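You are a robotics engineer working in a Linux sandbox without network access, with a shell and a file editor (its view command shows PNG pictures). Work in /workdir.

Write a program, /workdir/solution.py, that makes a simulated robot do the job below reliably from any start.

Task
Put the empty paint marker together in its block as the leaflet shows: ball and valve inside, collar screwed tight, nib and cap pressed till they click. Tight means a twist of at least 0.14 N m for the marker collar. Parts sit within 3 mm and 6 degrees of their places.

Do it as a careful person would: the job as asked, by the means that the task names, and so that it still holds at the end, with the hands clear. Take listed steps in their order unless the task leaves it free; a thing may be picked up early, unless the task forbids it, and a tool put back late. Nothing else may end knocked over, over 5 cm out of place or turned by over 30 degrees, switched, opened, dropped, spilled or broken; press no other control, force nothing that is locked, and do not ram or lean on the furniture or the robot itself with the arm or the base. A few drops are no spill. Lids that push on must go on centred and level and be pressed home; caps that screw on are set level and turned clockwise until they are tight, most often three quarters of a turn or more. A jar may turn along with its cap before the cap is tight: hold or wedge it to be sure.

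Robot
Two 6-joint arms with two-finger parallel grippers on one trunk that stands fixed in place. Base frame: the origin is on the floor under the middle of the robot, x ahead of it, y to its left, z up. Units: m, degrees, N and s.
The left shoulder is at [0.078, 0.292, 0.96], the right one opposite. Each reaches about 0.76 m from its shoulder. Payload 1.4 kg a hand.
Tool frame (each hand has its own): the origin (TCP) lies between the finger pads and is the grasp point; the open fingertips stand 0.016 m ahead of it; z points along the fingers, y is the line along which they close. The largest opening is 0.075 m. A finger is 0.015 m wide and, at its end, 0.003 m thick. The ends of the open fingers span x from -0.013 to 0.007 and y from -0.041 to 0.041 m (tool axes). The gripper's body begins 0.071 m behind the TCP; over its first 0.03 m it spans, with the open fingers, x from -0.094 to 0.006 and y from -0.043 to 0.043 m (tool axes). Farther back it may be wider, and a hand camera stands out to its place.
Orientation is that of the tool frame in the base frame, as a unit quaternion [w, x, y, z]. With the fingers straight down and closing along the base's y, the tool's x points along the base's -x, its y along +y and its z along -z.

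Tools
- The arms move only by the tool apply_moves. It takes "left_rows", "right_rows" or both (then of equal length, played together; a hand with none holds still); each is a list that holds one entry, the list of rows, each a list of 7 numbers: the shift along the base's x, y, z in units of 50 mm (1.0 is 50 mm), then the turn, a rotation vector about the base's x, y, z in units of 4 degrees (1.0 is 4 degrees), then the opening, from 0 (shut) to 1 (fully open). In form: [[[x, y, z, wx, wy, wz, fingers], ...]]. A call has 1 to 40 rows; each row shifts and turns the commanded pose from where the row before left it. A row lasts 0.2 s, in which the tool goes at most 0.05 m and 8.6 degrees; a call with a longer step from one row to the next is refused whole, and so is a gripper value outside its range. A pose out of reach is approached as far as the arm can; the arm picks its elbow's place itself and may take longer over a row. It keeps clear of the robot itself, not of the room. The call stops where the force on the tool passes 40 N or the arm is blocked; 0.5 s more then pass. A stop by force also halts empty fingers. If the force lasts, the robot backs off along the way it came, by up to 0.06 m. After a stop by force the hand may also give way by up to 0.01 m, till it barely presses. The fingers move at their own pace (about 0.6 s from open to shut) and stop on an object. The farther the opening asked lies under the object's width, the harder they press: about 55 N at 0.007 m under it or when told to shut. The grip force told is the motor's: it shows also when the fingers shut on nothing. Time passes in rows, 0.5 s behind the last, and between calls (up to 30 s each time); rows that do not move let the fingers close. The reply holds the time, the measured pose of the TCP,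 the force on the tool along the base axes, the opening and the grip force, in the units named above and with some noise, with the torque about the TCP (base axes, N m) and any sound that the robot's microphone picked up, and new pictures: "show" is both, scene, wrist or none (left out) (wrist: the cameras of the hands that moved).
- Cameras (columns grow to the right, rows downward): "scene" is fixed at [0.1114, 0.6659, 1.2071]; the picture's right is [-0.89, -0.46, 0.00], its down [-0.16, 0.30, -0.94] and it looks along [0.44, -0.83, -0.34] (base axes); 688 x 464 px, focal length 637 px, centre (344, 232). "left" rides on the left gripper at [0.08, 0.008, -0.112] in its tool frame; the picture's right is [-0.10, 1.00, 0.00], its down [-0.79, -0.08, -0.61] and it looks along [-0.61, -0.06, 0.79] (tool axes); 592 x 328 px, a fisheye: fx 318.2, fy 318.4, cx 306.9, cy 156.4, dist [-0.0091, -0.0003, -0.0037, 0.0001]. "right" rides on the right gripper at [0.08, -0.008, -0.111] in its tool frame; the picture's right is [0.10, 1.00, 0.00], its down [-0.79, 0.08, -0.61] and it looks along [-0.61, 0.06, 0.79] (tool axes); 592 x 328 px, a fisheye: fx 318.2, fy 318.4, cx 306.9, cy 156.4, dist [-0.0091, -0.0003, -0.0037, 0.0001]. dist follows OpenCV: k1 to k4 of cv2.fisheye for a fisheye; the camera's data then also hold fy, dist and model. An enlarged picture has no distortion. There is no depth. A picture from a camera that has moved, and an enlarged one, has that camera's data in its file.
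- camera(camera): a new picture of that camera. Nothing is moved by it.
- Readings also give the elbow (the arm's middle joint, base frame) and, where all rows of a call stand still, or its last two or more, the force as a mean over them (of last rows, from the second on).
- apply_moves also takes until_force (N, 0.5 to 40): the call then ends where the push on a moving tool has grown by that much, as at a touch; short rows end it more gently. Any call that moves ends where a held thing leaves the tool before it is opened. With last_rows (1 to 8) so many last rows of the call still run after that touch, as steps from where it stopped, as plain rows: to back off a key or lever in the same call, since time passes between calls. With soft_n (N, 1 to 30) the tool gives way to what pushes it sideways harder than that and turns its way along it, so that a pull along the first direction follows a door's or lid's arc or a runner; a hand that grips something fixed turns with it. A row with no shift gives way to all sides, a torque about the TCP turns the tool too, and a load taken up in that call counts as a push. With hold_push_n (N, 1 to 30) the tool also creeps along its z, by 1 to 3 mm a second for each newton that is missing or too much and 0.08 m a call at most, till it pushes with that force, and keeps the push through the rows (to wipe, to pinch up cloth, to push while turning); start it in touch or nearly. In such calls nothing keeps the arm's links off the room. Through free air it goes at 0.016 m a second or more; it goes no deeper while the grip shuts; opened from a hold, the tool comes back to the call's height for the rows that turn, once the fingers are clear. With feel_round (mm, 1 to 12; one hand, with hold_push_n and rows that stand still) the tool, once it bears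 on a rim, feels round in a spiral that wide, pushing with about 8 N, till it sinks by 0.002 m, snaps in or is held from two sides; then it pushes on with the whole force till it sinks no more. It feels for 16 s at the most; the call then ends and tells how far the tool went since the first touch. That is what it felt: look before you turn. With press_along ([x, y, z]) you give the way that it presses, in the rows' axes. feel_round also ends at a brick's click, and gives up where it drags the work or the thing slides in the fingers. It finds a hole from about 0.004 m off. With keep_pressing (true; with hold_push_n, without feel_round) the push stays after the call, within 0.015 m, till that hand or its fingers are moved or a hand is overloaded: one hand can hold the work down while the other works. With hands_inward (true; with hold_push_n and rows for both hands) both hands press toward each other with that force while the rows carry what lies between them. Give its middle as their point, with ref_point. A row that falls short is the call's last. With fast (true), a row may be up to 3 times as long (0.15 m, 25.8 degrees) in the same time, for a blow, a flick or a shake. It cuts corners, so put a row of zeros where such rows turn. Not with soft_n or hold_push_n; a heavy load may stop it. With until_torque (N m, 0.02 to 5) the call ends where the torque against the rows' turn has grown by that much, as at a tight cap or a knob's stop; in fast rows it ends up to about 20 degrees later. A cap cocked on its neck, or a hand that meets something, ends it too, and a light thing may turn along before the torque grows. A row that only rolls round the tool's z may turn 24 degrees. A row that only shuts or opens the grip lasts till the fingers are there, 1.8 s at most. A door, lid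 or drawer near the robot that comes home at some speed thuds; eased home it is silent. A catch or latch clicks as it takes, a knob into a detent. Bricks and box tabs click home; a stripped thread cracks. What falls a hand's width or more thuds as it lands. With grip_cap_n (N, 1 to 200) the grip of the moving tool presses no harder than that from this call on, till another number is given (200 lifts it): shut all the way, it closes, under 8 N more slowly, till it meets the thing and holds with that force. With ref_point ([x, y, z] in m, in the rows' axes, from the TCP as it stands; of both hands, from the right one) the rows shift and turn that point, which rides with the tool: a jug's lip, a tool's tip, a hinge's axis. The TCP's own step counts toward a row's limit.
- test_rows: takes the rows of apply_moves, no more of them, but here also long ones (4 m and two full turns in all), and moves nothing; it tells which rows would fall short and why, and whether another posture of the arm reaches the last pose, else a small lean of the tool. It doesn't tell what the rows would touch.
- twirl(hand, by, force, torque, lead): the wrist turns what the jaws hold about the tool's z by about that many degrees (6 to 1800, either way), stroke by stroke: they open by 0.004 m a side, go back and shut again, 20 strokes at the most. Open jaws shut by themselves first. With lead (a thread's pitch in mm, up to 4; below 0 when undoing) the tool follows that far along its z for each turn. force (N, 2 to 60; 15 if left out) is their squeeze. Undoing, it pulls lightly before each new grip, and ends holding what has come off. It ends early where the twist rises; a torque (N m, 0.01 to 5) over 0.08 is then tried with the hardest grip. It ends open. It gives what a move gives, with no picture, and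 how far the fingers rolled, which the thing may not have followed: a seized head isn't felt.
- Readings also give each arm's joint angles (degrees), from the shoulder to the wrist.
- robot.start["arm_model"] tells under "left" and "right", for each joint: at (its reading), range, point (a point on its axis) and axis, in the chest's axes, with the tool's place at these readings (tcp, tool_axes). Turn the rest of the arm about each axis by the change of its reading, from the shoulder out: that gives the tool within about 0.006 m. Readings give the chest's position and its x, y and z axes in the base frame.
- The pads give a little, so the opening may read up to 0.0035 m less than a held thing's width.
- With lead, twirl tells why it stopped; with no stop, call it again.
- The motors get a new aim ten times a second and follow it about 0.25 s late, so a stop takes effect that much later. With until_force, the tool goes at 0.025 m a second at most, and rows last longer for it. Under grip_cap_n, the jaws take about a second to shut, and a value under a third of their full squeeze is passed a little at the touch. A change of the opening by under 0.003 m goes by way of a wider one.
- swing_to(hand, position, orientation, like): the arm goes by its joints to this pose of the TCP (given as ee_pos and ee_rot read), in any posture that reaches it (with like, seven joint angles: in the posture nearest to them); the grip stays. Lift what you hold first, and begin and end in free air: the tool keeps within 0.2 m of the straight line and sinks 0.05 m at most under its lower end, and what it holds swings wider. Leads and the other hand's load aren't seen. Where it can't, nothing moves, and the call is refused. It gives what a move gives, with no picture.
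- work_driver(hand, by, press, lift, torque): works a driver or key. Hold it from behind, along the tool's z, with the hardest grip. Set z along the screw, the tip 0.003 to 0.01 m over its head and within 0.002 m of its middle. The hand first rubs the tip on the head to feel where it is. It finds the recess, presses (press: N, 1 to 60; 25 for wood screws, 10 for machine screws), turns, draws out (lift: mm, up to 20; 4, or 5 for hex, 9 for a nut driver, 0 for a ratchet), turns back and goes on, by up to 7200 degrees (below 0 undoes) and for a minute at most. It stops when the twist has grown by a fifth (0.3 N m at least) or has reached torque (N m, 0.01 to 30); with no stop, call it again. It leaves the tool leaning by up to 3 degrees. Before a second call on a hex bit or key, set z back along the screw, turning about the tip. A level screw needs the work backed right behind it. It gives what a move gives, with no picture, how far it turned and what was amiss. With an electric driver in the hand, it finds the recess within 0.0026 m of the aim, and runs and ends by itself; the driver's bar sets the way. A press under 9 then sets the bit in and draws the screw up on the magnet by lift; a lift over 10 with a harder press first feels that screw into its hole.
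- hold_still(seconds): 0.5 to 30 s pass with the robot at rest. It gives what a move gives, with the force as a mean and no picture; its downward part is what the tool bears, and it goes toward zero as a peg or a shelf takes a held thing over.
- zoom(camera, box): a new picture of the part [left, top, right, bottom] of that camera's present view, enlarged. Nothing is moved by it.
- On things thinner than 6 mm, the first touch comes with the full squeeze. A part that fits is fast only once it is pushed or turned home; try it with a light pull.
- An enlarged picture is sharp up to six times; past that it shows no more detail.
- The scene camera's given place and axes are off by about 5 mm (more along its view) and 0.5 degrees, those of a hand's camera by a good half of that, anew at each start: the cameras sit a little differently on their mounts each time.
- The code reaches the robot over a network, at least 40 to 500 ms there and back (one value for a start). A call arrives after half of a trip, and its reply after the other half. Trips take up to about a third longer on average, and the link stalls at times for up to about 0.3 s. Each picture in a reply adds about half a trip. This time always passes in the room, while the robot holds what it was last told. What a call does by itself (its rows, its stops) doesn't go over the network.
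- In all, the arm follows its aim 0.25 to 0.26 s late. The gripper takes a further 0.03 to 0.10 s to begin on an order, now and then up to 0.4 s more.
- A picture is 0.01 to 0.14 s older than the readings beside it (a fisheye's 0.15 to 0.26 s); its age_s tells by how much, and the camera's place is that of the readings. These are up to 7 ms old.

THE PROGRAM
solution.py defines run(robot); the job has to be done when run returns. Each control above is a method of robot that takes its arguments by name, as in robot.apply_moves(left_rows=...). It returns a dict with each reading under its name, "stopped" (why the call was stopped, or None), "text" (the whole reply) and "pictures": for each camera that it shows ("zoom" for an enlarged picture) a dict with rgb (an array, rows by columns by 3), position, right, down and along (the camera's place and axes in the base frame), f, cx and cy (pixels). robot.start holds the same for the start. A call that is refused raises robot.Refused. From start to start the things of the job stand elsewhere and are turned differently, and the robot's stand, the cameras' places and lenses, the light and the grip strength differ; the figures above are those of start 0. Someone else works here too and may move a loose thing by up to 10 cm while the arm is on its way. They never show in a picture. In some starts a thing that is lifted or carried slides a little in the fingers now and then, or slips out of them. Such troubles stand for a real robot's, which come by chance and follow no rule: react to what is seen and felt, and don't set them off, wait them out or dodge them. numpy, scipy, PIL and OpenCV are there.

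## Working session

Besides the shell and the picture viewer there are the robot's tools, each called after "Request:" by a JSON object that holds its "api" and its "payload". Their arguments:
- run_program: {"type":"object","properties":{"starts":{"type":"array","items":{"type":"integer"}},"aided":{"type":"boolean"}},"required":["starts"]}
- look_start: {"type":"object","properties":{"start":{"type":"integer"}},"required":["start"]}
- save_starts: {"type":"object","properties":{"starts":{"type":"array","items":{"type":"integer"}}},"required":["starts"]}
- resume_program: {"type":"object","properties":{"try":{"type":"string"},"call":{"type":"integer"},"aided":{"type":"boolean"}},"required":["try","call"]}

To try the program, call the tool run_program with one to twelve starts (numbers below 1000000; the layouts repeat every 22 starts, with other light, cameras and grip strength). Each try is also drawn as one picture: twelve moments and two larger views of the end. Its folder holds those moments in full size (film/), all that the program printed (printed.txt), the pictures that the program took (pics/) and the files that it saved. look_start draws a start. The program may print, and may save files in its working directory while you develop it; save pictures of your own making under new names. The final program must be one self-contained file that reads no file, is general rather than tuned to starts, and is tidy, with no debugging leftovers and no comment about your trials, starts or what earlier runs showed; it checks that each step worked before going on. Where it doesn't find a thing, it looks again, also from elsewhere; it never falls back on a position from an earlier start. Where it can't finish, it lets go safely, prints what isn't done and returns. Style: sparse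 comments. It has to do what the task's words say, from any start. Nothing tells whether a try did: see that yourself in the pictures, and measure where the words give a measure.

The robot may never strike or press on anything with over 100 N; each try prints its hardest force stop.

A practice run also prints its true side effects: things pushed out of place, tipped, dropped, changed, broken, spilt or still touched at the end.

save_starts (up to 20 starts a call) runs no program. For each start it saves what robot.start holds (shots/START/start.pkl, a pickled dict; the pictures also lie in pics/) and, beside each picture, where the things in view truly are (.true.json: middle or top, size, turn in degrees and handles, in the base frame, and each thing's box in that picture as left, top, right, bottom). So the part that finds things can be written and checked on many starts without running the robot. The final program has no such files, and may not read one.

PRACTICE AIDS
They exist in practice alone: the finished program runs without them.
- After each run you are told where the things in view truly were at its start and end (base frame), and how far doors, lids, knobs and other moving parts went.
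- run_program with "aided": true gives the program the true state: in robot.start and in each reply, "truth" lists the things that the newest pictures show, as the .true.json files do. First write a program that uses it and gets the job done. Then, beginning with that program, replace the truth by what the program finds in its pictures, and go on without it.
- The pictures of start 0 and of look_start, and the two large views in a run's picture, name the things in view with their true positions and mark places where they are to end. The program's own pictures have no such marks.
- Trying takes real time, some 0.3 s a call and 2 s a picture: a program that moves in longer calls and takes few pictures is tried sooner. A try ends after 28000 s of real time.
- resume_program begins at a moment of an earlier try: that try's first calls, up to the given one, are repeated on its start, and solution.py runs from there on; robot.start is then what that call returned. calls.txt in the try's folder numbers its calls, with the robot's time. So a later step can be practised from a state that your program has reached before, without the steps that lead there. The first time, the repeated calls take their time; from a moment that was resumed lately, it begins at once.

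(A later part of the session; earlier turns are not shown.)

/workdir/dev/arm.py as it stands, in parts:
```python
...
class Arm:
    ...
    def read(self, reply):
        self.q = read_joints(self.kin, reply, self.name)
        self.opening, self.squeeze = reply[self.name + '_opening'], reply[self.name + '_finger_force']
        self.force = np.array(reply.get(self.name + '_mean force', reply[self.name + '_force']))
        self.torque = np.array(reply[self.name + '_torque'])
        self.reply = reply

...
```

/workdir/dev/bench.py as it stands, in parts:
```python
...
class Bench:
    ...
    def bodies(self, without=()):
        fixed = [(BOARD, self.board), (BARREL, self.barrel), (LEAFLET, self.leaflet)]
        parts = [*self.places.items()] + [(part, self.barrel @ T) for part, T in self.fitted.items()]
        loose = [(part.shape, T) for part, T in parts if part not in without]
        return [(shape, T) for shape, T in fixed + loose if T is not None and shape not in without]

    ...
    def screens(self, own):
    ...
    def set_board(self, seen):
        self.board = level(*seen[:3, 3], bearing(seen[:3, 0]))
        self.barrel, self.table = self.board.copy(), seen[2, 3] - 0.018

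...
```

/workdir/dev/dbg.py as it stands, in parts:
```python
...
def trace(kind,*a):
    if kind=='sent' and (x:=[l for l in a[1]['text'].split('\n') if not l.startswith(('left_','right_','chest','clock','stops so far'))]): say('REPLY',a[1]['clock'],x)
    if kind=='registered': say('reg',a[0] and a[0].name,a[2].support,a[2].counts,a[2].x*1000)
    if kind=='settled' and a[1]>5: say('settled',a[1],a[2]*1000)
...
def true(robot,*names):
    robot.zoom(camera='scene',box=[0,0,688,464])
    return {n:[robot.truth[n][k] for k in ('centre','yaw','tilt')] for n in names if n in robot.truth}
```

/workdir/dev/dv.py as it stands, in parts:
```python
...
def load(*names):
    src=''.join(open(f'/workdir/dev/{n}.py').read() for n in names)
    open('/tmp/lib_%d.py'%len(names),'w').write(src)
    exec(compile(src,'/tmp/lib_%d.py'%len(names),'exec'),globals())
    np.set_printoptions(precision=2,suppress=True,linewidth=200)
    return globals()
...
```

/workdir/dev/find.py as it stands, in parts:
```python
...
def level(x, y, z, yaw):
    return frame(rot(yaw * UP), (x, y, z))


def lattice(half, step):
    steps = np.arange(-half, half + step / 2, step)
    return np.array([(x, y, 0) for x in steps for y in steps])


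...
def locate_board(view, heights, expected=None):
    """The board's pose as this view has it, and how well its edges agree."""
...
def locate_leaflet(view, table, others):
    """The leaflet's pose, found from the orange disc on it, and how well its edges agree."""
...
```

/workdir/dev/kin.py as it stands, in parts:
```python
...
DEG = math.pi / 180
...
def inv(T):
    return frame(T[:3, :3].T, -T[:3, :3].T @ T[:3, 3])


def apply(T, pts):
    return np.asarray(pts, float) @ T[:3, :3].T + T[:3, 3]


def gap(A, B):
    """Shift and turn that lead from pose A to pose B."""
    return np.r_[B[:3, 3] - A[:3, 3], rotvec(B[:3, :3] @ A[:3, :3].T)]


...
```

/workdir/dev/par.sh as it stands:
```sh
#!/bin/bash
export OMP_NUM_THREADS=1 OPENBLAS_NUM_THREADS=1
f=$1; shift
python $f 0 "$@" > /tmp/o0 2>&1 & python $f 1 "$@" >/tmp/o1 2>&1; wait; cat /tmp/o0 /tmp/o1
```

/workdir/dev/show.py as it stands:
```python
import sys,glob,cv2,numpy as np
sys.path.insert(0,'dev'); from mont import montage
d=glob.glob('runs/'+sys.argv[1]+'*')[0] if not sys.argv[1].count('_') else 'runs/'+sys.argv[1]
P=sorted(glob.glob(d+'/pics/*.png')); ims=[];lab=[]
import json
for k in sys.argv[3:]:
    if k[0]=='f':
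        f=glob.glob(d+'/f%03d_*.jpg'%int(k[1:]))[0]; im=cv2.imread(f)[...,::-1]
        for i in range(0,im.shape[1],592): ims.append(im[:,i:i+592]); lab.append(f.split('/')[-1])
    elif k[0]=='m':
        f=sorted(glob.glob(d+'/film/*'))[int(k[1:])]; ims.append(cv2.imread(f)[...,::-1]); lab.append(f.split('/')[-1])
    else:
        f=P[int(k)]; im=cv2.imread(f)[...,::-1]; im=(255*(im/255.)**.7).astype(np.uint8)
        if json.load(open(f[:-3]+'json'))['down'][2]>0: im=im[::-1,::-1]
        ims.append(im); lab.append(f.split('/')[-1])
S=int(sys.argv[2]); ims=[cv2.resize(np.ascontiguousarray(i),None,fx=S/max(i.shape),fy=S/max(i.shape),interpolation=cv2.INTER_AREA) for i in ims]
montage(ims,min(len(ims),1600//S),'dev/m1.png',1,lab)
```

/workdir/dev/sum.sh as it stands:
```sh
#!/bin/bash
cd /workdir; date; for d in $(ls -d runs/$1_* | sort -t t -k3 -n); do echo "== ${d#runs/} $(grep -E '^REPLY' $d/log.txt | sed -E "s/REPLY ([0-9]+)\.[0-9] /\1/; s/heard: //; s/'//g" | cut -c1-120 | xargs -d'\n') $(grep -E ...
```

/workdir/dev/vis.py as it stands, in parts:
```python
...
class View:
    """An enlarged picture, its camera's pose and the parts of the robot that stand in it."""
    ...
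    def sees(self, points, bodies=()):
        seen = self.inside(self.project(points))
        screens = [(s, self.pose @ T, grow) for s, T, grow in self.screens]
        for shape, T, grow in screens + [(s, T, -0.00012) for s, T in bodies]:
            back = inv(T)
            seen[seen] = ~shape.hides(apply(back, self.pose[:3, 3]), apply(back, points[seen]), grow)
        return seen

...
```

```bash
cd /workdir && sed -i "s/'chest','clock','stops so far'/'chest','clock','stops so far','left joints','right joints'/" dev/dbg.py && sed -i -E '/^REPLY [0-9.]+ \["(left|right) joints allow[^"]*"\]$/d' runs/035_*/log.txt && dev/sum.sh 035 | grep == | cut -c1-300; cat runs/035_start43/log.txt | cut -c1-160 | head -30; ls runs/035_start43/pics/*.png | head -60 | xargs -n1 basename | xargs; cat dev/find.py
```

```text
== 035_start42 139["left joints allow a turn about the tools z of: [110.0, -120.0]", thud] 620["left joints allow a turn about the tools z of: [120.0, -110.0]", snap] 861["left joints allow a turn about the tools z of: [120.0, -110.0]", snap] DONE True
== 035_start43  FAILED ball
== 035_start44 146["left joints allow a turn about the tools z of: [120.0, -120.0]", thud] 726["left joints allow a turn about the tools z of: [160.0, -80.0]", snap] 870["left joints allow a turn about the tools z of: [140.0, -90.0]", snap] DONE True
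== 035_start45 149["right joints allow a turn about the tools z of: [110.0, -120.0]", thud] 1662["left joints allow a turn about the tools z of: [80.0, -160.0]", snap] 1811["left joints allow a turn about the tools z of: [140.0, -100.0]", snap] DONE True
== 035_start47 134["right joints allow a turn about the tools z of: [120.0, -120.0]", thud] 789["left joints allow a turn about the tools z of: [80.0, -160.0]", snap] 908["left joints allow a turn about the tools z of: [110.0, -120.0]", snap] DONE True
== 035_start48 125["left joints allow a turn about the tools z of: [120.0, -110.0]", thud] 959["left joints allow a turn about the tools z of: [150.0, -80.0]", snap] 1235["left hand out of reach, approached as far as the arm can: row 2 (row 2: the arm cant take that pose from this post 1258["left jo
== 035_start49 134["right joints allow a turn about the tools z of: [120.0, -120.0]", thud] 776["right joints allow a turn about the tools z of: [100.0, -130.0]", snap] 1082["right joints allow a turn about the tools z of: [120.0, -120.0]", snap] DONE True
== 035_start50 148["left joints allow a turn about the tools z of: [120.0, -120.0]", thud] 642["left joints allow a turn about the tools z of: [90.0, -140.0]", snap] 757["left joints allow a turn about the tools z of: [120.0, -110.0]", snap] DONE True
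== 035_start51 150["left joints allow a turn about the tools z of: [130.0, -110.0]", thud] 584["left joints allow a turn about the tools z of: [90.0, 0.0]", stopped in row 8 (left hand): the arm was blocked (han FAILED collar
== 035_start53 155["left joints allow a turn about the tools z of: [120.0, -110.0]", thud] 880["right joints allow a turn about the tools z of: [130.0, -110.0]", snap] 1103["right joints allow a turn about the tools z of: [130.0, -110.0]", snap] DONE True
== 035_start56 130["left joints allow a turn about the tools z of: [120.0, -110.0]", thud] 678["right joints allow a turn about the tools z of: [140.0, -100.0]", snap] 782["right joints allow a turn about the tools z of: [120.0, -120.0]", snap] DONE True
== 035_start57 119["left joints allow a turn about the tools z of: [120.0, -120.0]", thud] 808["left joints allow a turn about the tools z of: [140.0, -100.0]", snap] 921["left joints allow a turn about the tools z of: [120.0, -110.0]", snap] DONE True
#### ball cpu 0
CHECKPOINT 0put1 0
TROUBLE the board and its leaflet were not found ['attempt', 'install', 'g', 'put_in', 'review', 'prepare', 'find_furniture']
CHECKPOINT 0put2 8
TROUBLE the board and its leaflet were not found ['attempt', 'install', 'g', 'put_in', 'review', 'prepare', 'find_furniture']
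CHECKPOINT 0put3 14
TROUBLE the board and its leaflet were not found ['attempt', 'install', 'g', 'put_in', 'review', 'prepare', 'find_furniture']
CHECKPOINT 0put4 20
TROUBLE the left hand could not be placed by its camera ['attempt', 'install', 'g', 'put_in', 'review', 'prepare']
CHECKPOINT 0put5 51
TROUBLE the left hand could not be placed by its camera ['attempt', 'install', 'g', 'put_in', 'review', 'prepare']
CHECKPOINT 0put6 82
TROUBLE the left hand could not be placed by its camera ['attempt', 'install', 'g', 'put_in', 'review', 'prepare']
FAILED ball
000_left.png 000_right.png 000_scene.png 001_scene.png 005_scene.png 006_zoom.png 007_zoom.png 008_zoom.png 009_zoom.png 010_scene.png 011_scene.png 012_zoom.png 013_zoom.png 014_zoom.png 015_zoom.png 016_scene.png 017_scene.png 018_zoom.png 019_zoom.png 020_zoom.png 021_zoom.png 022_scene.png 023_scene.png 024_zoom.png 025_zoom.png 026_zoom.png 027_zoom.png 031_zoom.png 033_zoom.png 035_zoom.png 036_zoom.png 041_zoom.png 043_zoom.png 045_zoom.png 046_zoom.png 050_zoom.png 052_zoom.png 054_zoom.png 055_zoom.png 058_scene.png 059_scene.png 060_zoom.png 061_zoom.png 062_zoom.png 063_zoom.png 067_zoom.png 069_zoom.png 071_zoom.png 072_zoom.png 077_zoom.png 079_zoom.png 081_zoom.png 082_zoom.png 086_zoom.png 088_zoom.png 090_zoom.png 091_zoom.png 094_scene.png 095_scene.png 096_zoom.png


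# ---------------------------------------------------------------- finding the board and the leaflet

def hues(view):
    """Redness, yellowness and brightness of each pixel, against the grey that fills most of a picture."""
    log = np.log(view.soft + 12)
    red, yellow = log[..., 0] - log[..., 1], log[..., 1] - log[..., 2]
    bright = view.soft.mean(-1)
    grey = (np.abs(red) + np.abs(yellow) < 0.22) & (bright > 50)
    if grey.mean() > 0.03:
        red, yellow = red - np.median(red[grey]), yellow - np.median(yellow[grey])
    return red, yellow, bright


def level(x, y, z, yaw):
    return frame(rot(yaw * UP), (x, y, z))


def lattice(half, step):
    steps = np.arange(-half, half + step / 2, step)
    return np.array([(x, y, 0) for x in steps for y in steps])


def refine(views, shape, T, prior, reaches, others=(), step=7.0):
    for reach in reaches:
        fit = fit_edges([(v, shape, functools.partial(nudge, T)) for v in views], prior, reach, others, step=step)
        T = nudge(T, fit.x)
    return T, fit


def mean_support(fit):
    return float(fit.support @ fit.counts / (fit.counts.sum() + 10))


def locate_board(view, heights, expected=None):
    """The board's pose as this view has it, and how well its edges agree."""
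    red, yellow, bright = hues(view)
    wood = (red > 0.1) & (yellow > 0.22) & (red < yellow)
    vote = np.float32(wood) - np.float32((yellow < 0.15) & (bright > 55))
    cell, half = 0.006, 42
    grid = np.stack(np.meshgrid(np.arange(0, 1.0, cell), np.arange(-0.65, 0.65, cell), [0.0], indexing='ij'), -1)[:, :, 0]
    stamp = np.stack(np.meshgrid(*[np.arange(-half, half + 1) * cell] * 2, [0.0], indexing='ij'), -1)[:, :, 0]
    stamps = []
    for yaw in np.arange(0, 180, 3) * DEG:
        out = (np.abs(stamp @ rot(yaw * UP))[..., :2] - [0.205, 0.07]).max(-1)
        stamps.append((yaw, np.float32(out < 0) - np.float32((out > 0) & (out < 0.04))))
    guesses = []
    for z in heights:
        uv = view.project(grid + (z - 0.009) * UP)
        plan = view.sample(vote, uv) * view.inside(uv)
        matches = [(cv2.minMaxLoc(cv2.matchTemplate(plan, s, cv2.TM_CCORR))[1::2], yaw) for yaw, s in stamps]
        (score, (j, i)), yaw = max(matches)
        guesses.append((score, *grid[i + half, j + half, :2], z, yaw))
    best = None, 0.0
    for _, x, y, z, yaw in sorted(guesses)[-3:]:
        for turn, slide in itertools.product((0, math.pi), (0, -0.02, 0.02)):
            if expected is not None and math.cos(yaw + turn - expected) < 0.9:
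                continue
            T = level(x, y, z, yaw + turn) @ frame(None, (slide, 0, 0))
            T, fit = refine([view], BOARD, T, [0.02] * 3 + [0.04] * 3, (0.02, 0.008), [(BARREL, T)])
            if mean_support(fit) > best[1] and fit.counts[0] > 40:
                best = T, mean_support(fit)
    return best


def locate_leaflet(view, table, others):
    """The leaflet's pose, found from the orange disc on it, and how well its edges agree."""
    red, yellow, bright = hues(view)
    free = 1 - view.mask([(s, view.pose @ T) for s, T, _ in view.screens] + others)
    orange = np.float32((red > 0.4) & (red > yellow))
    paper = np.float32(bright * (np.abs(yellow) < 0.12)) / 255
    maps = np.dstack([(orange - 0.5) * free, paper * free, free])
    across = np.linspace(-0.2, 0.2, 21)
    probes = (np.vstack([circle(r, 0, 12) for r in (0.02, 0.038)]) + DISC, circle(0.056, 0) + DISC,
              np.array([(x, y, 0) for x in across for y in (0.015, 0.04, 0.135, 0.2)]),
              np.array([(x, y, 0) for x in across for y in (-0.015, -0.035)]))
    _, _, stats, middles = cv2.connectedComponentsWithStats(np.uint8(orange))
    guesses = []
    for i in 1 + np.argsort(-stats[1:, cv2.CC_STAT_AREA])[:3]:
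        ray = view.pose[:3, :3] @ np.r_[(middles[i] - view.centre) / view.f, 1]
        disc = view.pose[:3, 3] + ray * (table + apply(LEAN, DISC)[2] - view.pose[2, 3]) / min(ray[2], -0.05)
        discs = disc + lattice(0.06, 0.01)
        for yaw in np.arange(0, 360, 4) * DEG:
            R = rot(yaw * UP) @ LEAN[:3, :3]
            if R[:, 2] @ ray < 0:
                inner, outer, on, off = (view.sample(maps, view.project(discs[:, None] + (p - DISC) @ R.T)).mean(1)
                                         for p in probes)
                score = inner[:, 0] - outer[:, 0] + on[:, 1] / (on[:, 2] + 0.05) - off[:, 1] / (off[:, 2] + 0.05)
                guesses.append((score.max(), yaw, frame(R, discs[score.argmax()] - R @ DISC)))
    best = None, 0.0
    for _, _, T in sorted(guesses, key=lambda g: -g[0])[:14]:
        T, fit = refine([view], LEAFLET, T, [0.02, 0.02, 0.001, 0.003, 0.003, 0.08], (0.02, 0.008), others)
        if mean_support(fit) > best[1] and fit.counts[0] > 60:
            best = T, mean_support(fit)
    return best
```

```bash
cd /workdir && rm -f dev/m1.png; python dev/show.py 035_start43 400 3 4 5 6 7 8 27 28 29 30 31 34
```

```text
(no output)
```

View /workdir/dev/m1.png

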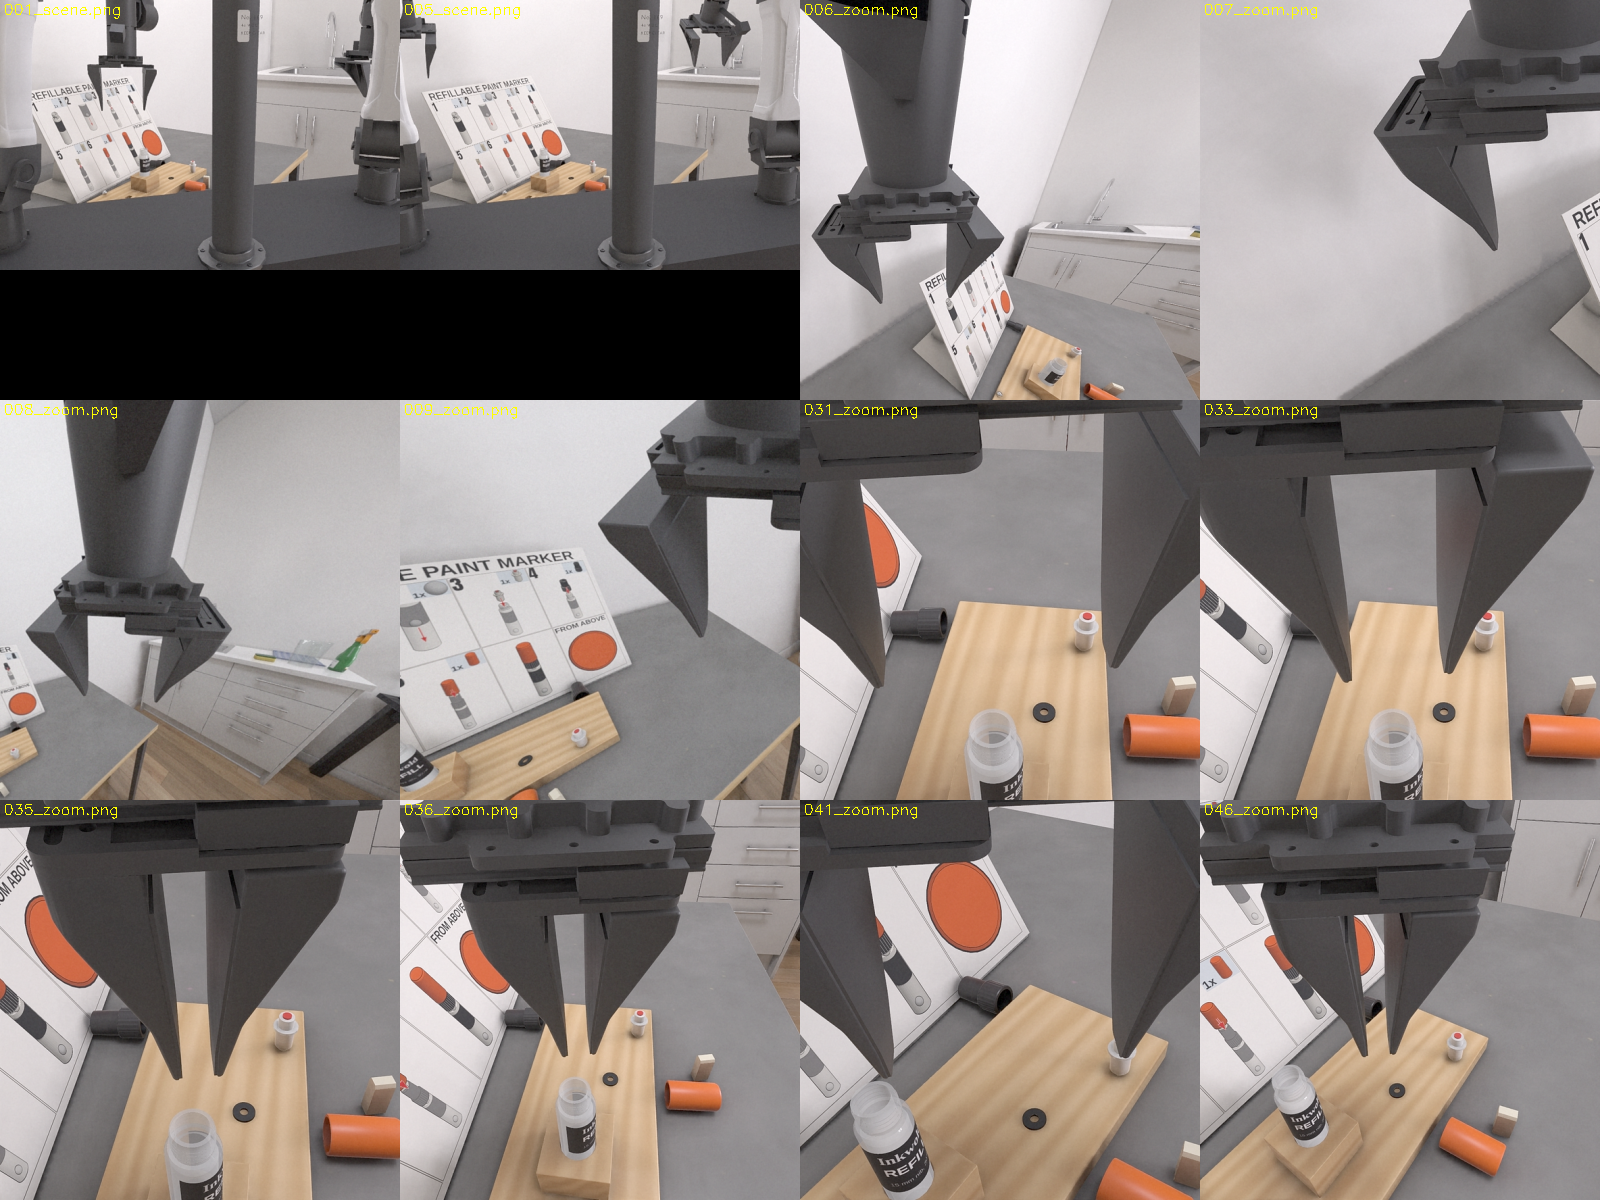

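```bash
cd /workdir && cat dev/vis.py
```

```text
# ---------------------------------------------------------------- shapes and pictures

def half_spaces(points):
    planes = ConvexHull(points).equations
    return planes[np.unique(planes.round(5), axis=0, return_index=True)[1]]


def corners(lo, hi):
    return np.array(list(itertools.product(*zip(lo, hi))), float)


def circle(r, z, n=20, x=0.0, y=0.0):
    a = np.arange(n) * 2 * math.pi / n
    return np.c_[x + r * np.cos(a), y + r * np.sin(a), np.full(n, z)]


class Shape:
    """Convex pieces plus the edges that they show in a picture. Built in mm, kept in m."""

    def __init__(self):
        self.pieces, self.planes, self.lines, self.rings, self.flanks = [], [], [], [], []
        self.radius = None

    def solid(self, points, creases=False):
        points = np.asarray(points, float) * MM
        planes = half_spaces(points)
        self.pieces.append(points)
        self.planes.append(planes)
        if creases:
            on = np.abs(points @ planes[:, :3].T + planes[:, 3]) < 2e-5
            for i, j in itertools.combinations(range(len(points)), 2):
                if (on[i] & on[j]).sum() >= 2:
                    self.lines.append(points[[i, j]])
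        return self

    def box(self, lo, hi, creases=True):
        return self.solid(corners(lo, hi), creases)

    def path(self, *points):
        points = np.array(points, float) * MM
        self.lines += [points[i:i + 2] for i in range(len(points) - 1)]
        return self

    def oblong(self, x, y, z, dx, dy):
        return self.path(*[(x + i * dx / 2, y + j * dy / 2, z) for i, j in ((1, 1), (1, -1), (-1, -1), (-1, 1), (1, 1))])

    def ring(self, r, z, x=0.0, y=0.0):
        self.rings.append(np.array([r, z, x, y]) * MM)
        return self

    def lathe(self, *profile, rings=(0, -1)):
        self.solid(np.vstack([circle(r, z) for r, z in profile]))
        self.flanks += [np.array(a + b) * MM for a, b in zip(profile, profile[1:])]
        for i in rings:
            self.ring(*profile[i])
        return self

    def sphere(self, r):
        self.radius = r * MM
        return self.solid(np.vstack([circle(r * math.cos(a), r + r * math.sin(a), 10) for a in np.linspace(-1.4, 1.4, 7)]))

    def points(self):
        return np.vstack(self.pieces)

    def contour(self, eye, step):
        """Points on the edges as seen from eye, their tangents and the number of the edge of each."""
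        lines, runs = list(self.lines), []
        far, bearing = math.hypot(eye[0], eye[1]), math.atan2(eye[1], eye[0])
        for r0, z0, r1, z1 in self.flanks:
            c = (r0 + (r1 - r0) * (eye[2] - z0) / (z1 - z0)) / (far + 1e-9)
            if abs(c) < 1:
                for a in (bearing + math.acos(c), bearing - math.acos(c)):
                    lines.append(np.array([[r * math.cos(a), r * math.sin(a), z] for r, z in ((r0, z0), (r1, z1))]))
        for a, b in lines:
            length = math.dist(a, b)
            n = min(int(length / step + 0.4), 60)
            runs.append((a + (b - a) * ((np.arange(n) + 0.5) / max(n, 1))[:, None], np.tile((b - a) / length, (n, 1))))
        for r, z, x, y in self.rings:
            c = circle(1.0, 0.0, int(np.clip(2 * math.pi * r / step, 8, 90)))
            runs.append((c * r + [x, y, z], c[:, [1, 0, 2]] * [-1, 1, 0]))
        if self.radius:
            ray = eye - self.radius * UP
            k = self.radius / np.linalg.norm(ray)
            ray = unit(ray)
            side = unit(np.cross(ray, [0.6, 0.8, -0.1]))
            c = circle(1.0, 0.0, int(np.clip(2 * math.pi * self.radius / step, 12, 60))) @ [side, np.cross(ray, side), ray]
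            runs.append((self.radius * (UP + k * ray + math.sqrt(1 - k * k) * c), np.cross(ray, c)))
        ids = np.concatenate([np.full(len(p), i) for i, (p, _) in enumerate(runs)])
        return np.vstack([p for p, _ in runs]), np.vstack([t for _, t in runs]), ids

    def hides(self, eye, points, grow):
        hidden = np.zeros(len(points), bool)
        for planes in self.planes:
            start = planes[:, :3] @ eye + planes[:, 3] - grow
            rate = (points - eye) @ planes[:, :3].T
            t = -start / np.where(np.abs(rate) < 1e-12, 1e-12, rate)
            enter = np.where(rate < 0, t, 0.0).max(1, initial=0.0)
            hidden |= enter < np.where(rate >= 0, t, 1.0).min(1, initial=1.0)
        return hidden


class View:
    """An enlarged picture, its camera's pose and the parts of the robot that stand in it."""

    def __init__(self, picture, pose, screens=()):
        self.rgb = picture['rgb']
        self.f, self.centre = picture['f'], np.array([picture['cx'], picture['cy']]) - 0.5
        self.size = np.array(self.rgb.shape[1::-1])
        self.soft = cv2.GaussianBlur(self.rgb.astype(np.float32), (0, 0), 0.8)
        self.pose = pose
        self.screens = [(shape, inv(pose) @ T, grow) for shape, T, grow in screens]

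    def pixels(self, local):
        return local[..., :2] / np.maximum(local[..., 2:], 0.01) * self.f + self.centre

    def project(self, points):
        return self.pixels(apply(inv(self.pose), points))

    def scale(self, point):
        return self.f / max(apply(inv(self.pose), point)[2], 0.03)

    def inside(self, uv, margin=3):
        return ((uv > margin) & (uv < self.size - 1 - margin)).all(-1)

    def sample(self, image, uv):
        flat = np.float32(uv).reshape(-1, uv.shape[-2], 2)
        out = cv2.remap(image, flat, None, cv2.INTER_LINEAR, borderMode=cv2.BORDER_REPLICATE)
        return out.reshape(uv.shape[:-1] + image.shape[2:])

    def mask(self, bodies):
        """1 in the pixels that the bodies cover."""
        mask = np.zeros(self.size[::-1], np.float32)
        for shape, T in bodies:
            for points in shape.pieces:
                local = apply(inv(self.pose) @ T, points)
                ahead = local[:, 2] > 0.02
                a, b = local[ahead, None], local[~ahead]
                cuts = a + (b - a) * (a[..., 2:] - 0.02) / (a[..., 2:] - b[:, 2:])
                if ahead.any():
                    uv = self.pixels(np.vstack([local[ahead], cuts.reshape(-1, 3)]))
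                    cv2.fillConvexPoly(mask, cv2.convexHull(np.int32(uv.round())), 1)
        return mask

    def sees(self, points, bodies=()):
        seen = self.inside(self.project(points))
        screens = [(s, self.pose @ T, grow) for s, T, grow in self.screens]
        for shape, T, grow in screens + [(s, T, -0.00012) for s, T in bodies]:
            back = inv(T)
            seen[seen] = ~shape.hides(apply(back, self.pose[:3, 3]), apply(back, points[seen]), grow)
        return seen

    def outline(self, shape, T, others=(), step=7.0):
        """Visible edge points of a body (in its own frame), their pixels, normals and edge numbers."""
        points, tangents, ids = shape.contour(apply(inv(T), self.pose[:3, 3]), step / self.scale(T[:3, 3]))
        keep = self.sees(apply(T, points), [(shape, T)] + [b for b in others if b[0] is not shape])
        points, tangents = points[keep], tangents[keep]
        uv = self.project(apply(T, points))
        along = unit(self.project(apply(T, points + 1e-4 * tangents)) - uv)
        return points, uv, along[:, ::-1] * [1, -1], ids[keep]

    def steps(self, uv, normals, reach):
        """Offsets and strengths of the clearest colour steps across each edge point."""
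        s = np.arange(-reach - 2, reach + 3)
        line = uv[:, None] + normals[:, None] * s[:, None]
        along = normals[:, None, ::-1] * [1, -1]
        tone = sum(self.sample(self.soft, line + along * k) for k in (-3, -1.5, 0, 1.5, 3)) / 5
        g = np.sqrt(((tone[:, 2:] - tone[:, :-2]) ** 2).mean(-1)) / 2
        a, b, c = g[:, :-2], g[:, 1:-1], g[:, 2:]
        faint = 0.012 * (tone[:, 2:-2].mean(-1) + 45)
        nearby = cv2.dilate(g, np.ones((1, 9), np.uint8))[:, 1:-1]
        peak = np.where((b > a) & (b >= c) & (b > 0.3 * nearby), b * b / (b * b + faint ** 2), 0.0)
        peak *= self.inside(line[:, 2:-2], 1)
        offset = s[2:-2] + np.clip(0.5 * (a - c) / np.minimum(a - 2 * b + c, -1e-9), -0.5, 0.5)
        best = np.argsort(-peak, 1)[:, :5]
        return np.take_along_axis(offset, best, 1), np.take_along_axis(peak, best, 1) ** 2


Fit = collections.namedtuple('Fit', 'x info support counts')


def fit_edges(terms, prior, reach, others=(), rounds=2, step=7.0):
    """Finds the parameters x that lay the edges on the pictures.

    terms: (view, shape, place), where place(x) is the body's pose; prior: spread of each parameter
    or their covariance; reach: how far (m) the edges may lie from where they are expected.
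    """
    prior = np.asarray(prior, float)
    stiff = np.linalg.inv(prior) if prior.ndim == 2 else np.diag(prior ** -2.0)
    x, info = np.zeros(len(stiff)), np.zeros_like(stiff)
    support, counts = np.zeros(len(terms)), np.zeros(len(terms))
    for turn in range(rounds):
        rows = []
        for i, (view, shape, place) in enumerate(terms):
            T = place(x)
            mates = [(s, p(x)) for v, s, p in terms if v is view]
            points, uv, normals, ids = view.outline(shape, T, list(others) + mates, step)
            counts[i] = len(points)
            if len(points):
                span = int(np.clip(reach * view.scale(T[:3, 3]) / 3 ** turn, 3, 60))
                J = np.stack([((view.project(apply(place(x + d), points)) - uv) * normals).sum(1) / 1e-5
                              for d in np.eye(len(x)) * 1e-5], 1)
                share = np.minimum(1.0, (8 / np.bincount(ids)[ids]) ** 0.5)
                rows.append((J, *view.steps(uv, normals, span), np.full(len(uv), span), share, np.full(len(uv), i)))
        if not rows:
            break
        J, offset, strength, span, share, term = map(np.concatenate, zip(*rows))
        dx = np.zeros(len(x))
        for k in np.r_[np.linspace(1, 0, 14), 0, 0]:
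            sigma = (0.8 * (span / 1.6) ** k)[:, None]
            like = strength * np.exp(-0.5 * ((offset - (J @ dx)[:, None]) / sigma) ** 2)
            w = like / (like.sum(1, keepdims=True) + 0.15) * share[:, None] / sigma ** 2
            info = J.T @ (J * w.sum(1)[:, None])
            dx = np.linalg.solve(info + stiff, J.T @ (w * offset).sum(1) - stiff @ x)
        x = x + dx
        near = (np.sqrt(strength) * np.exp(-0.5 * ((offset - (J @ dx)[:, None]) / 1.3) ** 2)).max(1)
        support = np.bincount(term, near, len(terms)) / np.maximum(counts, 1)
    return Fit(x, info, support, counts)
```

Request:
{"api": "save_starts", "payload": {"starts": [40,41,42,43,44,45,46,47,48,49,50,51,52,53,54,55,56,57,58,59]}}

```text
shots/40: start.pkl, pics/000_scene.true.json, pics/000_right.true.json, pics/000_left.true.json
shots/41: start.pkl, pics/000_scene.true.json, pics/000_right.true.json, pics/000_left.true.json
shots/42: start.pkl, pics/000_scene.true.json, pics/000_right.true.json, pics/000_left.true.json
shots/43: start.pkl, pics/000_scene.true.json, pics/000_right.true.json, pics/000_left.true.json
shots/44: start.pkl, pics/000_scene.true.json, pics/000_right.true.json, pics/000_left.true.json
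shots/45: start.pkl, pics/000_scene.true.json, pics/000_right.true.json, pics/000_left.true.json
shots/46: start.pkl, pics/000_scene.true.json, pics/000_right.true.json, pics/000_left.true.json
shots/47: start.pkl, pics/000_scene.true.json, pics/000_right.true.json, pics/000_left.true.json
shots/48: start.pkl, pics/000_scene.true.json, pics/000_right.true.json, pics/000_left.true.json
shots/49: start.pkl, pics/000_scene.true.json, pics/000_right.true.json, pics/000_left.true.json
shots/50: start.pkl, pics/000_scene.true.json, pics/000_right.true.json, pics/000_left.true.json
shots/51: start.pkl, pics/000_scene.true.json, pics/000_right.true.json, pics/000_left.true.json
shots/52: start.pkl, pics/000_scene.true.json, pics/000_right.true.json, pics/000_left.true.json
shots/53: start.pkl, pics/000_scene.true.json, pics/000_right.true.json, pics/000_left.true.json
shots/54: start.pkl, pics/000_scene.true.json, pics/000_right.true.json, pics/000_left.true.json
shots/55: start.pkl, pics/000_scene.true.json, pics/000_right.true.json, pics/000_left.true.json
shots/56: start.pkl, pics/000_scene.true.json, pics/000_right.true.json, pics/000_left.true.json
shots/57: start.pkl, pics/000_scene.true.json, pics/000_right.true.json, pics/000_left.true.json
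shots/58: start.pkl, pics/000_scene.true.json, pics/000_right.true.json, pics/000_left.true.json
shots/59: start.pkl, pics/000_scene.true.json, pics/000_right.true.json, pics/000_left.true.json
```

Request:
{"api": "save_starts", "payload": {"starts": [60,61,62,63,64,65,66,67,68,69,70,71,72,73,74,75,76,77,78,79]}}

```text
shots/60: start.pkl, pics/000_scene.true.json, pics/000_right.true.json, pics/000_left.true.json
shots/61: start.pkl, pics/000_scene.true.json, pics/000_right.true.json, pics/000_left.true.json
shots/62: start.pkl, pics/000_scene.true.json, pics/000_right.true.json, pics/000_left.true.json
shots/63: start.pkl, pics/000_scene.true.json, pics/000_right.true.json, pics/000_left.true.json
shots/64: start.pkl, pics/000_scene.true.json, pics/000_right.true.json, pics/000_left.true.json
shots/65: start.pkl, pics/000_scene.true.json, pics/000_right.true.json, pics/000_left.true.json
shots/66: start.pkl, pics/000_scene.true.json, pics/000_right.true.json, pics/000_left.true.json
shots/67: start.pkl, pics/000_scene.true.json, pics/000_right.true.json, pics/000_left.true.json
shots/68: start.pkl, pics/000_scene.true.json, pics/000_right.true.json, pics/000_left.true.json
shots/69: start.pkl, pics/000_scene.true.json, pics/000_right.true.json, pics/000_left.true.json
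shots/70: start.pkl, pics/000_scene.true.json, pics/000_right.true.json, pics/000_left.true.json
shots/71: start.pkl, pics/000_scene.true.json, pics/000_right.true.json, pics/000_left.true.json
shots/72: start.pkl, pics/000_scene.true.json, pics/000_right.true.json, pics/000_left.true.json
shots/73: start.pkl, pics/000_scene.true.json, pics/000_right.true.json, pics/000_left.true.json
shots/74: start.pkl, pics/000_scene.true.json, pics/000_right.true.json, pics/000_left.true.json
shots/75: start.pkl, pics/000_scene.true.json, pics/000_right.true.json, pics/000_left.true.json
shots/76: start.pkl, pics/000_scene.true.json, pics/000_right.true.json, pics/000_left.true.json
shots/77: start.pkl, pics/000_scene.true.json, pics/000_right.true.json, pics/000_left.true.json
shots/78: start.pkl, pics/000_scene.true.json, pics/000_right.true.json, pics/000_left.true.json
shots/79: start.pkl, pics/000_scene.true.json, pics/000_right.true.json, pics/000_left.true.json
```

Request:
{"api": "save_starts", "payload": {"starts": [80,81,82,83,84,85,86,87,88,89,90,91,92,93,94,95,96,97,98,99]}}

```text
shots/80: start.pkl, pics/000_scene.true.json, pics/000_right.true.json, pics/000_left.true.json
shots/81: start.pkl, pics/000_scene.true.json, pics/000_right.true.json, pics/000_left.true.json
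shots/82: start.pkl, pics/000_scene.true.json, pics/000_right.true.json, pics/000_left.true.json
shots/83: start.pkl, pics/000_scene.true.json, pics/000_right.true.json, pics/000_left.true.json
shots/84: start.pkl, pics/000_scene.true.json, pics/000_right.true.json, pics/000_left.true.json
shots/85: start.pkl, pics/000_scene.true.json, pics/000_right.true.json, pics/000_left.true.json
shots/86: start.pkl, pics/000_scene.true.json, pics/000_right.true.json, pics/000_left.true.json
shots/87: start.pkl, pics/000_scene.true.json, pics/000_right.true.json, pics/000_left.true.json
shots/88: start.pkl, pics/000_scene.true.json, pics/000_right.true.json, pics/000_left.true.json
shots/89: start.pkl, pics/000_scene.true.json, pics/000_right.true.json, pics/000_left.true.json
shots/90: start.pkl, pics/000_scene.true.json, pics/000_right.true.json, pics/000_left.true.json
shots/91: start.pkl, pics/000_scene.true.json, pics/000_right.true.json, pics/000_left.true.json
shots/92: start.pkl, pics/000_scene.true.json, pics/000_right.true.json, pics/000_left.true.json
shots/93: start.pkl, pics/000_scene.true.json, pics/000_right.true.json, pics/000_left.true.json
shots/94: start.pkl, pics/000_scene.true.json, pics/000_right.true.json, pics/000_left.true.json
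shots/95: start.pkl, pics/000_scene.true.json, pics/000_right.true.json, pics/000_left.true.json
shots/96: start.pkl, pics/000_scene.true.json, pics/000_right.true.json, pics/000_left.true.json
shots/97: start.pkl, pics/000_scene.true.json, pics/000_right.true.json, pics/000_left.true.json
shots/98: start.pkl, pics/000_scene.true.json, pics/000_right.true.json, pics/000_left.true.json
shots/99: start.pkl, pics/000_scene.true.json, pics/000_right.true.json, pics/000_left.true.json
```

Request:
{"api": "save_starts", "payload": {"starts": [100,101,102,103,104,105,106,107,108,109,110,111,112,113,114,115,116,117,118,119]}}

```text
shots/100: start.pkl, pics/000_scene.true.json, pics/000_right.true.json, pics/000_left.true.json
shots/101: start.pkl, pics/000_scene.true.json, pics/000_right.true.json, pics/000_left.true.json
shots/102: start.pkl, pics/000_scene.true.json, pics/000_right.true.json, pics/000_left.true.json
shots/103: start.pkl, pics/000_scene.true.json, pics/000_right.true.json, pics/000_left.true.json
shots/104: start.pkl, pics/000_scene.true.json, pics/000_right.true.json, pics/000_left.true.json
shots/105: start.pkl, pics/000_scene.true.json, pics/000_right.true.json, pics/000_left.true.json
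shots/106: start.pkl, pics/000_scene.true.json, pics/000_right.true.json, pics/000_left.true.json
shots/107: start.pkl, pics/000_scene.true.json, pics/000_right.true.json, pics/000_left.true.json
shots/108: start.pkl, pics/000_scene.true.json, pics/000_right.true.json, pics/000_left.true.json
shots/109: start.pkl, pics/000_scene.true.json, pics/000_right.true.json, pics/000_left.true.json
shots/110: start.pkl, pics/000_scene.true.json, pics/000_right.true.json, pics/000_left.true.json
shots/111: start.pkl, pics/000_scene.true.json, pics/000_right.true.json, pics/000_left.true.json
shots/112: start.pkl, pics/000_scene.true.json, pics/000_right.true.json, pics/000_left.true.json
shots/113: start.pkl, pics/000_scene.true.json, pics/000_right.true.json, pics/000_left.true.json
shots/114: start.pkl, pics/000_scene.true.json, pics/000_right.true.json, pics/000_left.true.json
shots/115: start.pkl, pics/000_scene.true.json, pics/000_right.true.json, pics/000_left.true.json
shots/116: start.pkl, pics/000_scene.true.json, pics/000_right.true.json, pics/000_left.true.json
shots/117: start.pkl, pics/000_scene.true.json, pics/000_right.true.json, pics/000_left.true.json
shots/118: start.pkl, pics/000_scene.true.json, pics/000_right.true.json, pics/000_left.true.json
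shots/119: start.pkl, pics/000_scene.true.json, pics/000_right.true.json, pics/000_left.true.json
```

```bash
cd /workdir && cat > dev/t20.py <<'EOF'
exec(open('/workdir/dev/t5.py').read())
dv.trace=lambda k,*a: 0
class R: pass
def truth(s):
    seen={}
    for f in sorted(glob.glob(f'/workdir/shots/{s}/**/*.true.json',recursive=True)):
        d=json.load(open(f)); d=d if isinstance(d,list) else [v for v in d.values() if isinstance(v,list)][0]
        for t in d: seen[t['name'].split()[-1]]=t
    return seen
if __name__=='__main__' or 1:
  for s in (range(int(sys.argv[1]),120,2) if len(sys.argv)<3 else list(map(int,sys.argv[2:]))[int(sys.argv[1])::2]):
    r=R(); r.start=pickle.load(open(f'/workdir/shots/{s}/start.pkl','rb'))
    b=Bench(r); v=View(r.start['pictures']['scene'],b.scene,b.screens(None)); t={}
    for k in range(s%22,120,22): t.update(truth(k))
    B=t.get('board') or t['barrel']; TB=level(*B['centre'][:2],.758,B['yaw']*DEG)
    seen,sup=locate_board(v,np.arange(0.68,0.85,0.02))
    vis=v.sees(apply(TB,lattice(1,.2)*[.2,.065,0])).mean()
    e=gap(TB,seen)*[1e3,1e3,1e3,57,57,57] if seen is not None else np.ones(6)*999
    sl=0
    if seen is not None:
        b.set_board(seen); v.pose=b.board@inv(seen)@v.pose; L,sl=locate_leaflet(v,b.table,b.bodies())
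    if sup<.7 or sl<.65 or np.abs(e[:3]).max()>20 or abs(e[5])>3 or vis<.7: print(s,b.scene[:3,3],f'vis {vis:.2f} sup {sup:.2f} leaf {sl:.2f}',e.round())
EOF
time dev/par.sh dev/t20.py | sort -n
```

```text
                        ~^^^^^^^^^^
    B=t.get('board') or t['barrel']; TB=level(*B['centre'][:2],.758,B['yaw']*DEG)
  File "/workdir/dev/t20.py", line 15, in <module>
KeyError: 'barrel'
Traceback (most recent call last):
10 [-0.38 -0.24  1.27] vis 0.69 sup 0.77 leaf 0.30 [-12.  -6.   5.   0.   0.  -0.]
26 [-0.05 -0.87  1.13] vis 1.00 sup 0.84 leaf 0.79 [-5.  6. 20.  1. -0. -0.]
32 [-0.7  -0.24  1.42] vis 0.61 sup 0.74 leaf 0.74 [ 22.   3. -19.  -1.  -0.   1.]
76 [-0.38 -0.32  1.21] vis 0.60 sup 0.76 leaf 0.42 [ -1.   1. -10.   1.  -1. 179.]
real	1m24.353s
user	1m30.212s
sys	0m0.434s
```

```bash
cd /workdir && sed -i "s/B=t.get('board') or t\['barrel'\];/B=t.get('board') or t.get('barrel') or dict(centre=[.576,-.069],yaw=-75);/; s/range(int(sys.argv\[1\]),120,2)/range(int(sys.argv[1])*2+1,120,4)/" dev/t20.py && dev/par.sh dev/t20.py | sort -n;  sed -i "s/range(int(sys.argv\[1\])\*2+1,120,4)/range(int(sys.argv[1]),120,2)/" dev/t20.py
```

```text
7 [ 0.28 -0.92  1.28] vis 1.00 sup 0.83 leaf 0.80 [ -8.  17.  -1.   0.  -0. -15.]
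21 [-0.4   0.22  1.18] vis 0.55 sup 0.85 leaf 0.79 [ 5.  5. -0.  0. -0. -0.]
29 [-0.42 -1.47  1.27] vis 1.00 sup 0.78 leaf 0.75 [-41. -31.  26.  -1.   0. -16.]
43 [-0.45  0.14  1.14] vis 0.31 sup 0.61 leaf 0.63 [137. -13. -27.  -3.   0.  -2.]
51 [-0.09  0.67  1.32] vis 1.00 sup 0.84 leaf 0.81 [-19.  -2.   2.  -0.   0. -15.]
73 [-0.36 -0.97  1.36] vis 0.93 sup 0.82 leaf 0.77 [-27.  17.   3.   0.   0. -15.]
93 [-0.33 -0.18  1.17] vis 0.58 sup 0.82 leaf 0.74 [ 7. 10. -2.  1. -0.  0.]
95 [-0.46 -1.44  1.28] vis 1.00 sup 0.79 leaf 0.76 [-44.  -6.  11.   0.   0. -15.]
111 [0.01 0.03 1.48] vis 0.00 sup 0.00 leaf 0.00 [999. 999. 999. 999. 999. 999.]
115 [-0.34 -0.2   1.12] vis 0.42 sup 0.70 leaf 0.61 [ 79.  20. -39.   3.   1.   5.]
117 [-0.09  0.67  1.32] vis 1.00 sup 0.84 leaf 0.77 [-18.   3.   1.  -0.   0. -15.]
```

```bash
cd /workdir && python - <<'EOF'
import pickle,numpy as np
for s in range(120):
    st=pickle.load(open(f'shots/{s}/start.pkl','rb')); p=np.array(st['pictures']['scene']['position'])
    if np.hypot(p[0]+.02,p[1])<.3: print(s,p)
EOF
for s in 51 45; do echo == $s; awk '/2scr1/{f=1} /#### nib/{f=0} f' runs/035_start$s/log.txt | grep -vE '^(reg|watch|fit|review|track|collar grip)' | sed -E 's/([0-9]\.[0-9]{2})[0-9]+/\1/g; s/seated collar ([-0-9.]+) .*/H\1/; s/twist (-?[0-9.e-]+) .*/\1/; s/ +/ /g' | xargs -d'\n' | sed 's/CHECK/\n/g' | cut -c1-900; done; grep -B2 -E "TROUBLE" runs/035_start4[89]/log.txt | cut -d/ -f2- | cut -c1-260
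```

```text
46 [0.2503 0.1208 1.8871]
111 [0.0117 0.0255 1.4815]
== 51

POINT 2scr1 280 twist cost 7.35 H7.58 idle [0.05 0.11 0.09 0.08] H7.47 end 0.1 H6.55 end 0.05 H6.34 end 0.08 H6.25 end 0.08 H5.93 end 0.07 H5.83 end 0.07 H5.43 end 0.04 H5.39 end 0.06 H5.11 end 0.06 H5.07 end 0.08 H4.61 end 0.05 H5.09 end 0.05 REPLY 584.3 ["left joints allow a turn about the tool's z of: [90.0, 0.0]", 'stopped in row 8 (left hand): the arm was blocked (hand on the other arm); the commanded pose is now the measured one'] TROUBLE the left arm fell short: stopped in row 8 (left hand): the arm was blocked (hand on the other arm); the commanded pose is now the measured one ['attempt', 'install', 'g', 'screw', 'sweep', 'follow', 'send'] 
POINT 2scr2 422 detected [('cap', np.float64(1.87), array([ 516.97, -213.51, 783.82]), 1), ('nib', np.float64(1.73), array([ 468.01, -101.87, 758.74]), 1)] twist cost 7.36 settled 23 [-4.78 7.58 0.32 -0.39 12.41 39.06] TROUBLE the right hand does not get to its place ['attempt', 'install', 'g', 'screw', 'hold_barrel', 'settle'] 
POINT 2scr3 513 twist cost 7.88 H3.11 settled 23 [ -5.44 7.12 1.19 -21.46 25.56 92.36] TROUBLE the right hand does not get to its place ['attempt', 'install', 'g', 'screw', 'settle'] 
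POINT 2scr4 559 twist cost 8.49 H5.43 settled 23 [-3.21 8.04 6.06 -3.85 45.97 43.18] TROUBLE the right hand does not get to its place ['attempt', 'install', 'g', 'screw', 'settle'] 
POINT 2scr5 606 twist cost 8.60 settled 23 [-5.27 8.03 1.39 13.51 -2. 21.79] TROUBLE the right hand does not get to its place ['attempt', 'install', 'g', 'screw', 'hold_barrel', 'settle'] 
POINT 2scr6 643 detected [('cap', np.float64(1.91), array([ 524.59, -207.02, 783.85]), 1), ('nib', np.float64(1.72), array([ 467.92, -101.72, 758.79]), 1)] twist cost 10.39 H3.00 settled 23 [-11.81 8.46 -12.74 -18.81 73.78 50.87] TROUBLE the right hand does not get to its place ['attempt', 'install', 'g', 'screw', 'settle'] FAILED collar
== 45

POINT 2scr1 526 twist cost 3.38 settled 23 [ 3.71 0.62 5.43 16.54 4.05 28.4 ] TROUBLE the right hand does not get to its place ['attempt', 'install', 'g', 'screw', 'hold_barrel', 'settle'] 
POINT 2scr2 565 twist cost 3.61 H8.72 settled 19 [ 1.75 0.86 5.73 13.38 4.42 28.15] idle [0.07 0.1 0.07 0.06 0.08 0.1 0.06 0.08 0.09 0.07] H6.12 settled 23 [ 3.55 1.26 9.03 11.57 -5.98 26.27] TROUBLE the right hand does not get to its place ['attempt', 'install', 'g', 'screw', 'settle'] 
POINT 2scr3 646 twist cost 3.65 H6.15 idle [0.08 0.06 0.05 0.05 0.07 0.07 0.07 0.09 0.06] H5.71 settled 21 [ 2.36 0.24 4.18 7.01 9.75 24.09] end 0.11 H5.19 end 0.05 H4.71 settled 14 [ 0.28 0.06 2.9 -2.33 13.39 26.25] end 0.09 H4.21 end 0.07 H3.39 settled 18 [ 0.96 -0.37 2.58 -5.85 14.37 23.41] end 0.13 H2.76 settled 22 [ 2.59 0.89 5.6 9.97 6.99 20.35] end 0.1 H2.30 end 0.1 H1.59 settled 23 [ 5.44 1.48 7.77 14.48 -6.34 26.77] TROUBLE the right hand does not get to its place ['attempt', 'install', 'g', 'screw', 'settle'] 
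POINT 2scr4 839 twist cost 3.78 H0.67 idle [0.08 0.09 0.02 0.07 0.05 0.08 0.04 0.09 0.12] H1.03 end 0.06 H0.08 -0.07 0.00 3.19e-16 0.03 -0.03 0.03 -0.01 7.21e-16 0.05 -0.04 0.02 H-0.44 settled 6 [ 0.12 0.4 -1.48 -8.26 12.51 7.91] 0.06 0.15 0.18 0.24 0.22 0.31 H0.09
035_start48/log.txt-seated nib 1.6550035537377243 [20.03  0.44 -6.8  -0.35]
035_start48/log.txt-settled 23 [-2.15  1.52 -6.17 -9.68  2.25 -6.96]
035_start48/log.txt:TROUBLE the left hand does not get to its place ['attempt', 'install', 'g', 'press', 'settle']
--
035_start48/log.txt-seated nib 1.5918706671580463 [ 1.04 -0.67  0.57 -0.14]
035_start48/log.txt-settled 23 [-2.25  0.67 -4.76 -7.45 16.9  -4.91]
035_start48/log.txt:TROUBLE the left hand does not get to its place ['attempt', 'install', 'g', 'press', 'settle']
--
035_start48/log.txt-seated nib 1.5506033046709526 [-1.51  0.3   1.71 -0.25]
035_start48/log.txt-settled 23 [ -3.32   1.86 -10.01  12.35  -7.22  -2.2 ]
035_start48/log.txt:TROUBLE the left hand does not get to its place ['attempt', 'install', 'g', 'press', 'settle']
--
035_start48/log.txt-aimed [0.59 0.62 1.83]
035_start48/log.txt-settled 23 [ -2.02   0.94  -2.27 -16.59 -30.43   4.91]
035_start48/log.txt:TROUBLE the left hand does not get to its place ['attempt', 'install', 'g', 'put_in', 'enter', 'aim', 'centre', 'settle']
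--
035_start48/log.txt-seated cap 1.4735429956784922 [ 0.96 -0.52  4.27 -0.09]
035_start48/log.txt-settled 23 [-2.78  0.86 -7.42  0.21  4.47 -0.86]
035_start48/log.txt:TROUBLE the left hand does not get to its place ['attempt', 'install', 'g', 'press', 'settle']
035_start48/log.txt-REPLY 1235.2 ["left hand out of reach, approached as far as the arm can: row 2 (row 2: the arm can't take that pose from this posture; short by 0.01 m and 1.0 degrees)", "left joints allow a turn about the tool's z of: [10.0, 0.0]"]
035_start48/log.txt:TROUBLE the left arm fell short: out of reach ['attempt', 'recover', 'park', 'travel', 'follow', 'send']
--
035_start49/log.txt-fit 37 recheck [-3.04  3.63  0.77  1.2   1.15 -0.11] 0.7724207493500616 0
035_start49/log.txt-settled 23 [-2.58  1.44 -4.29  4.54  3.51 -2.88]
035_start49/log.txt:TROUBLE the left hand does not get to its place ['attempt', 'install', 'g', 'put_in', 'fetch', 'pick', 'settle']
```

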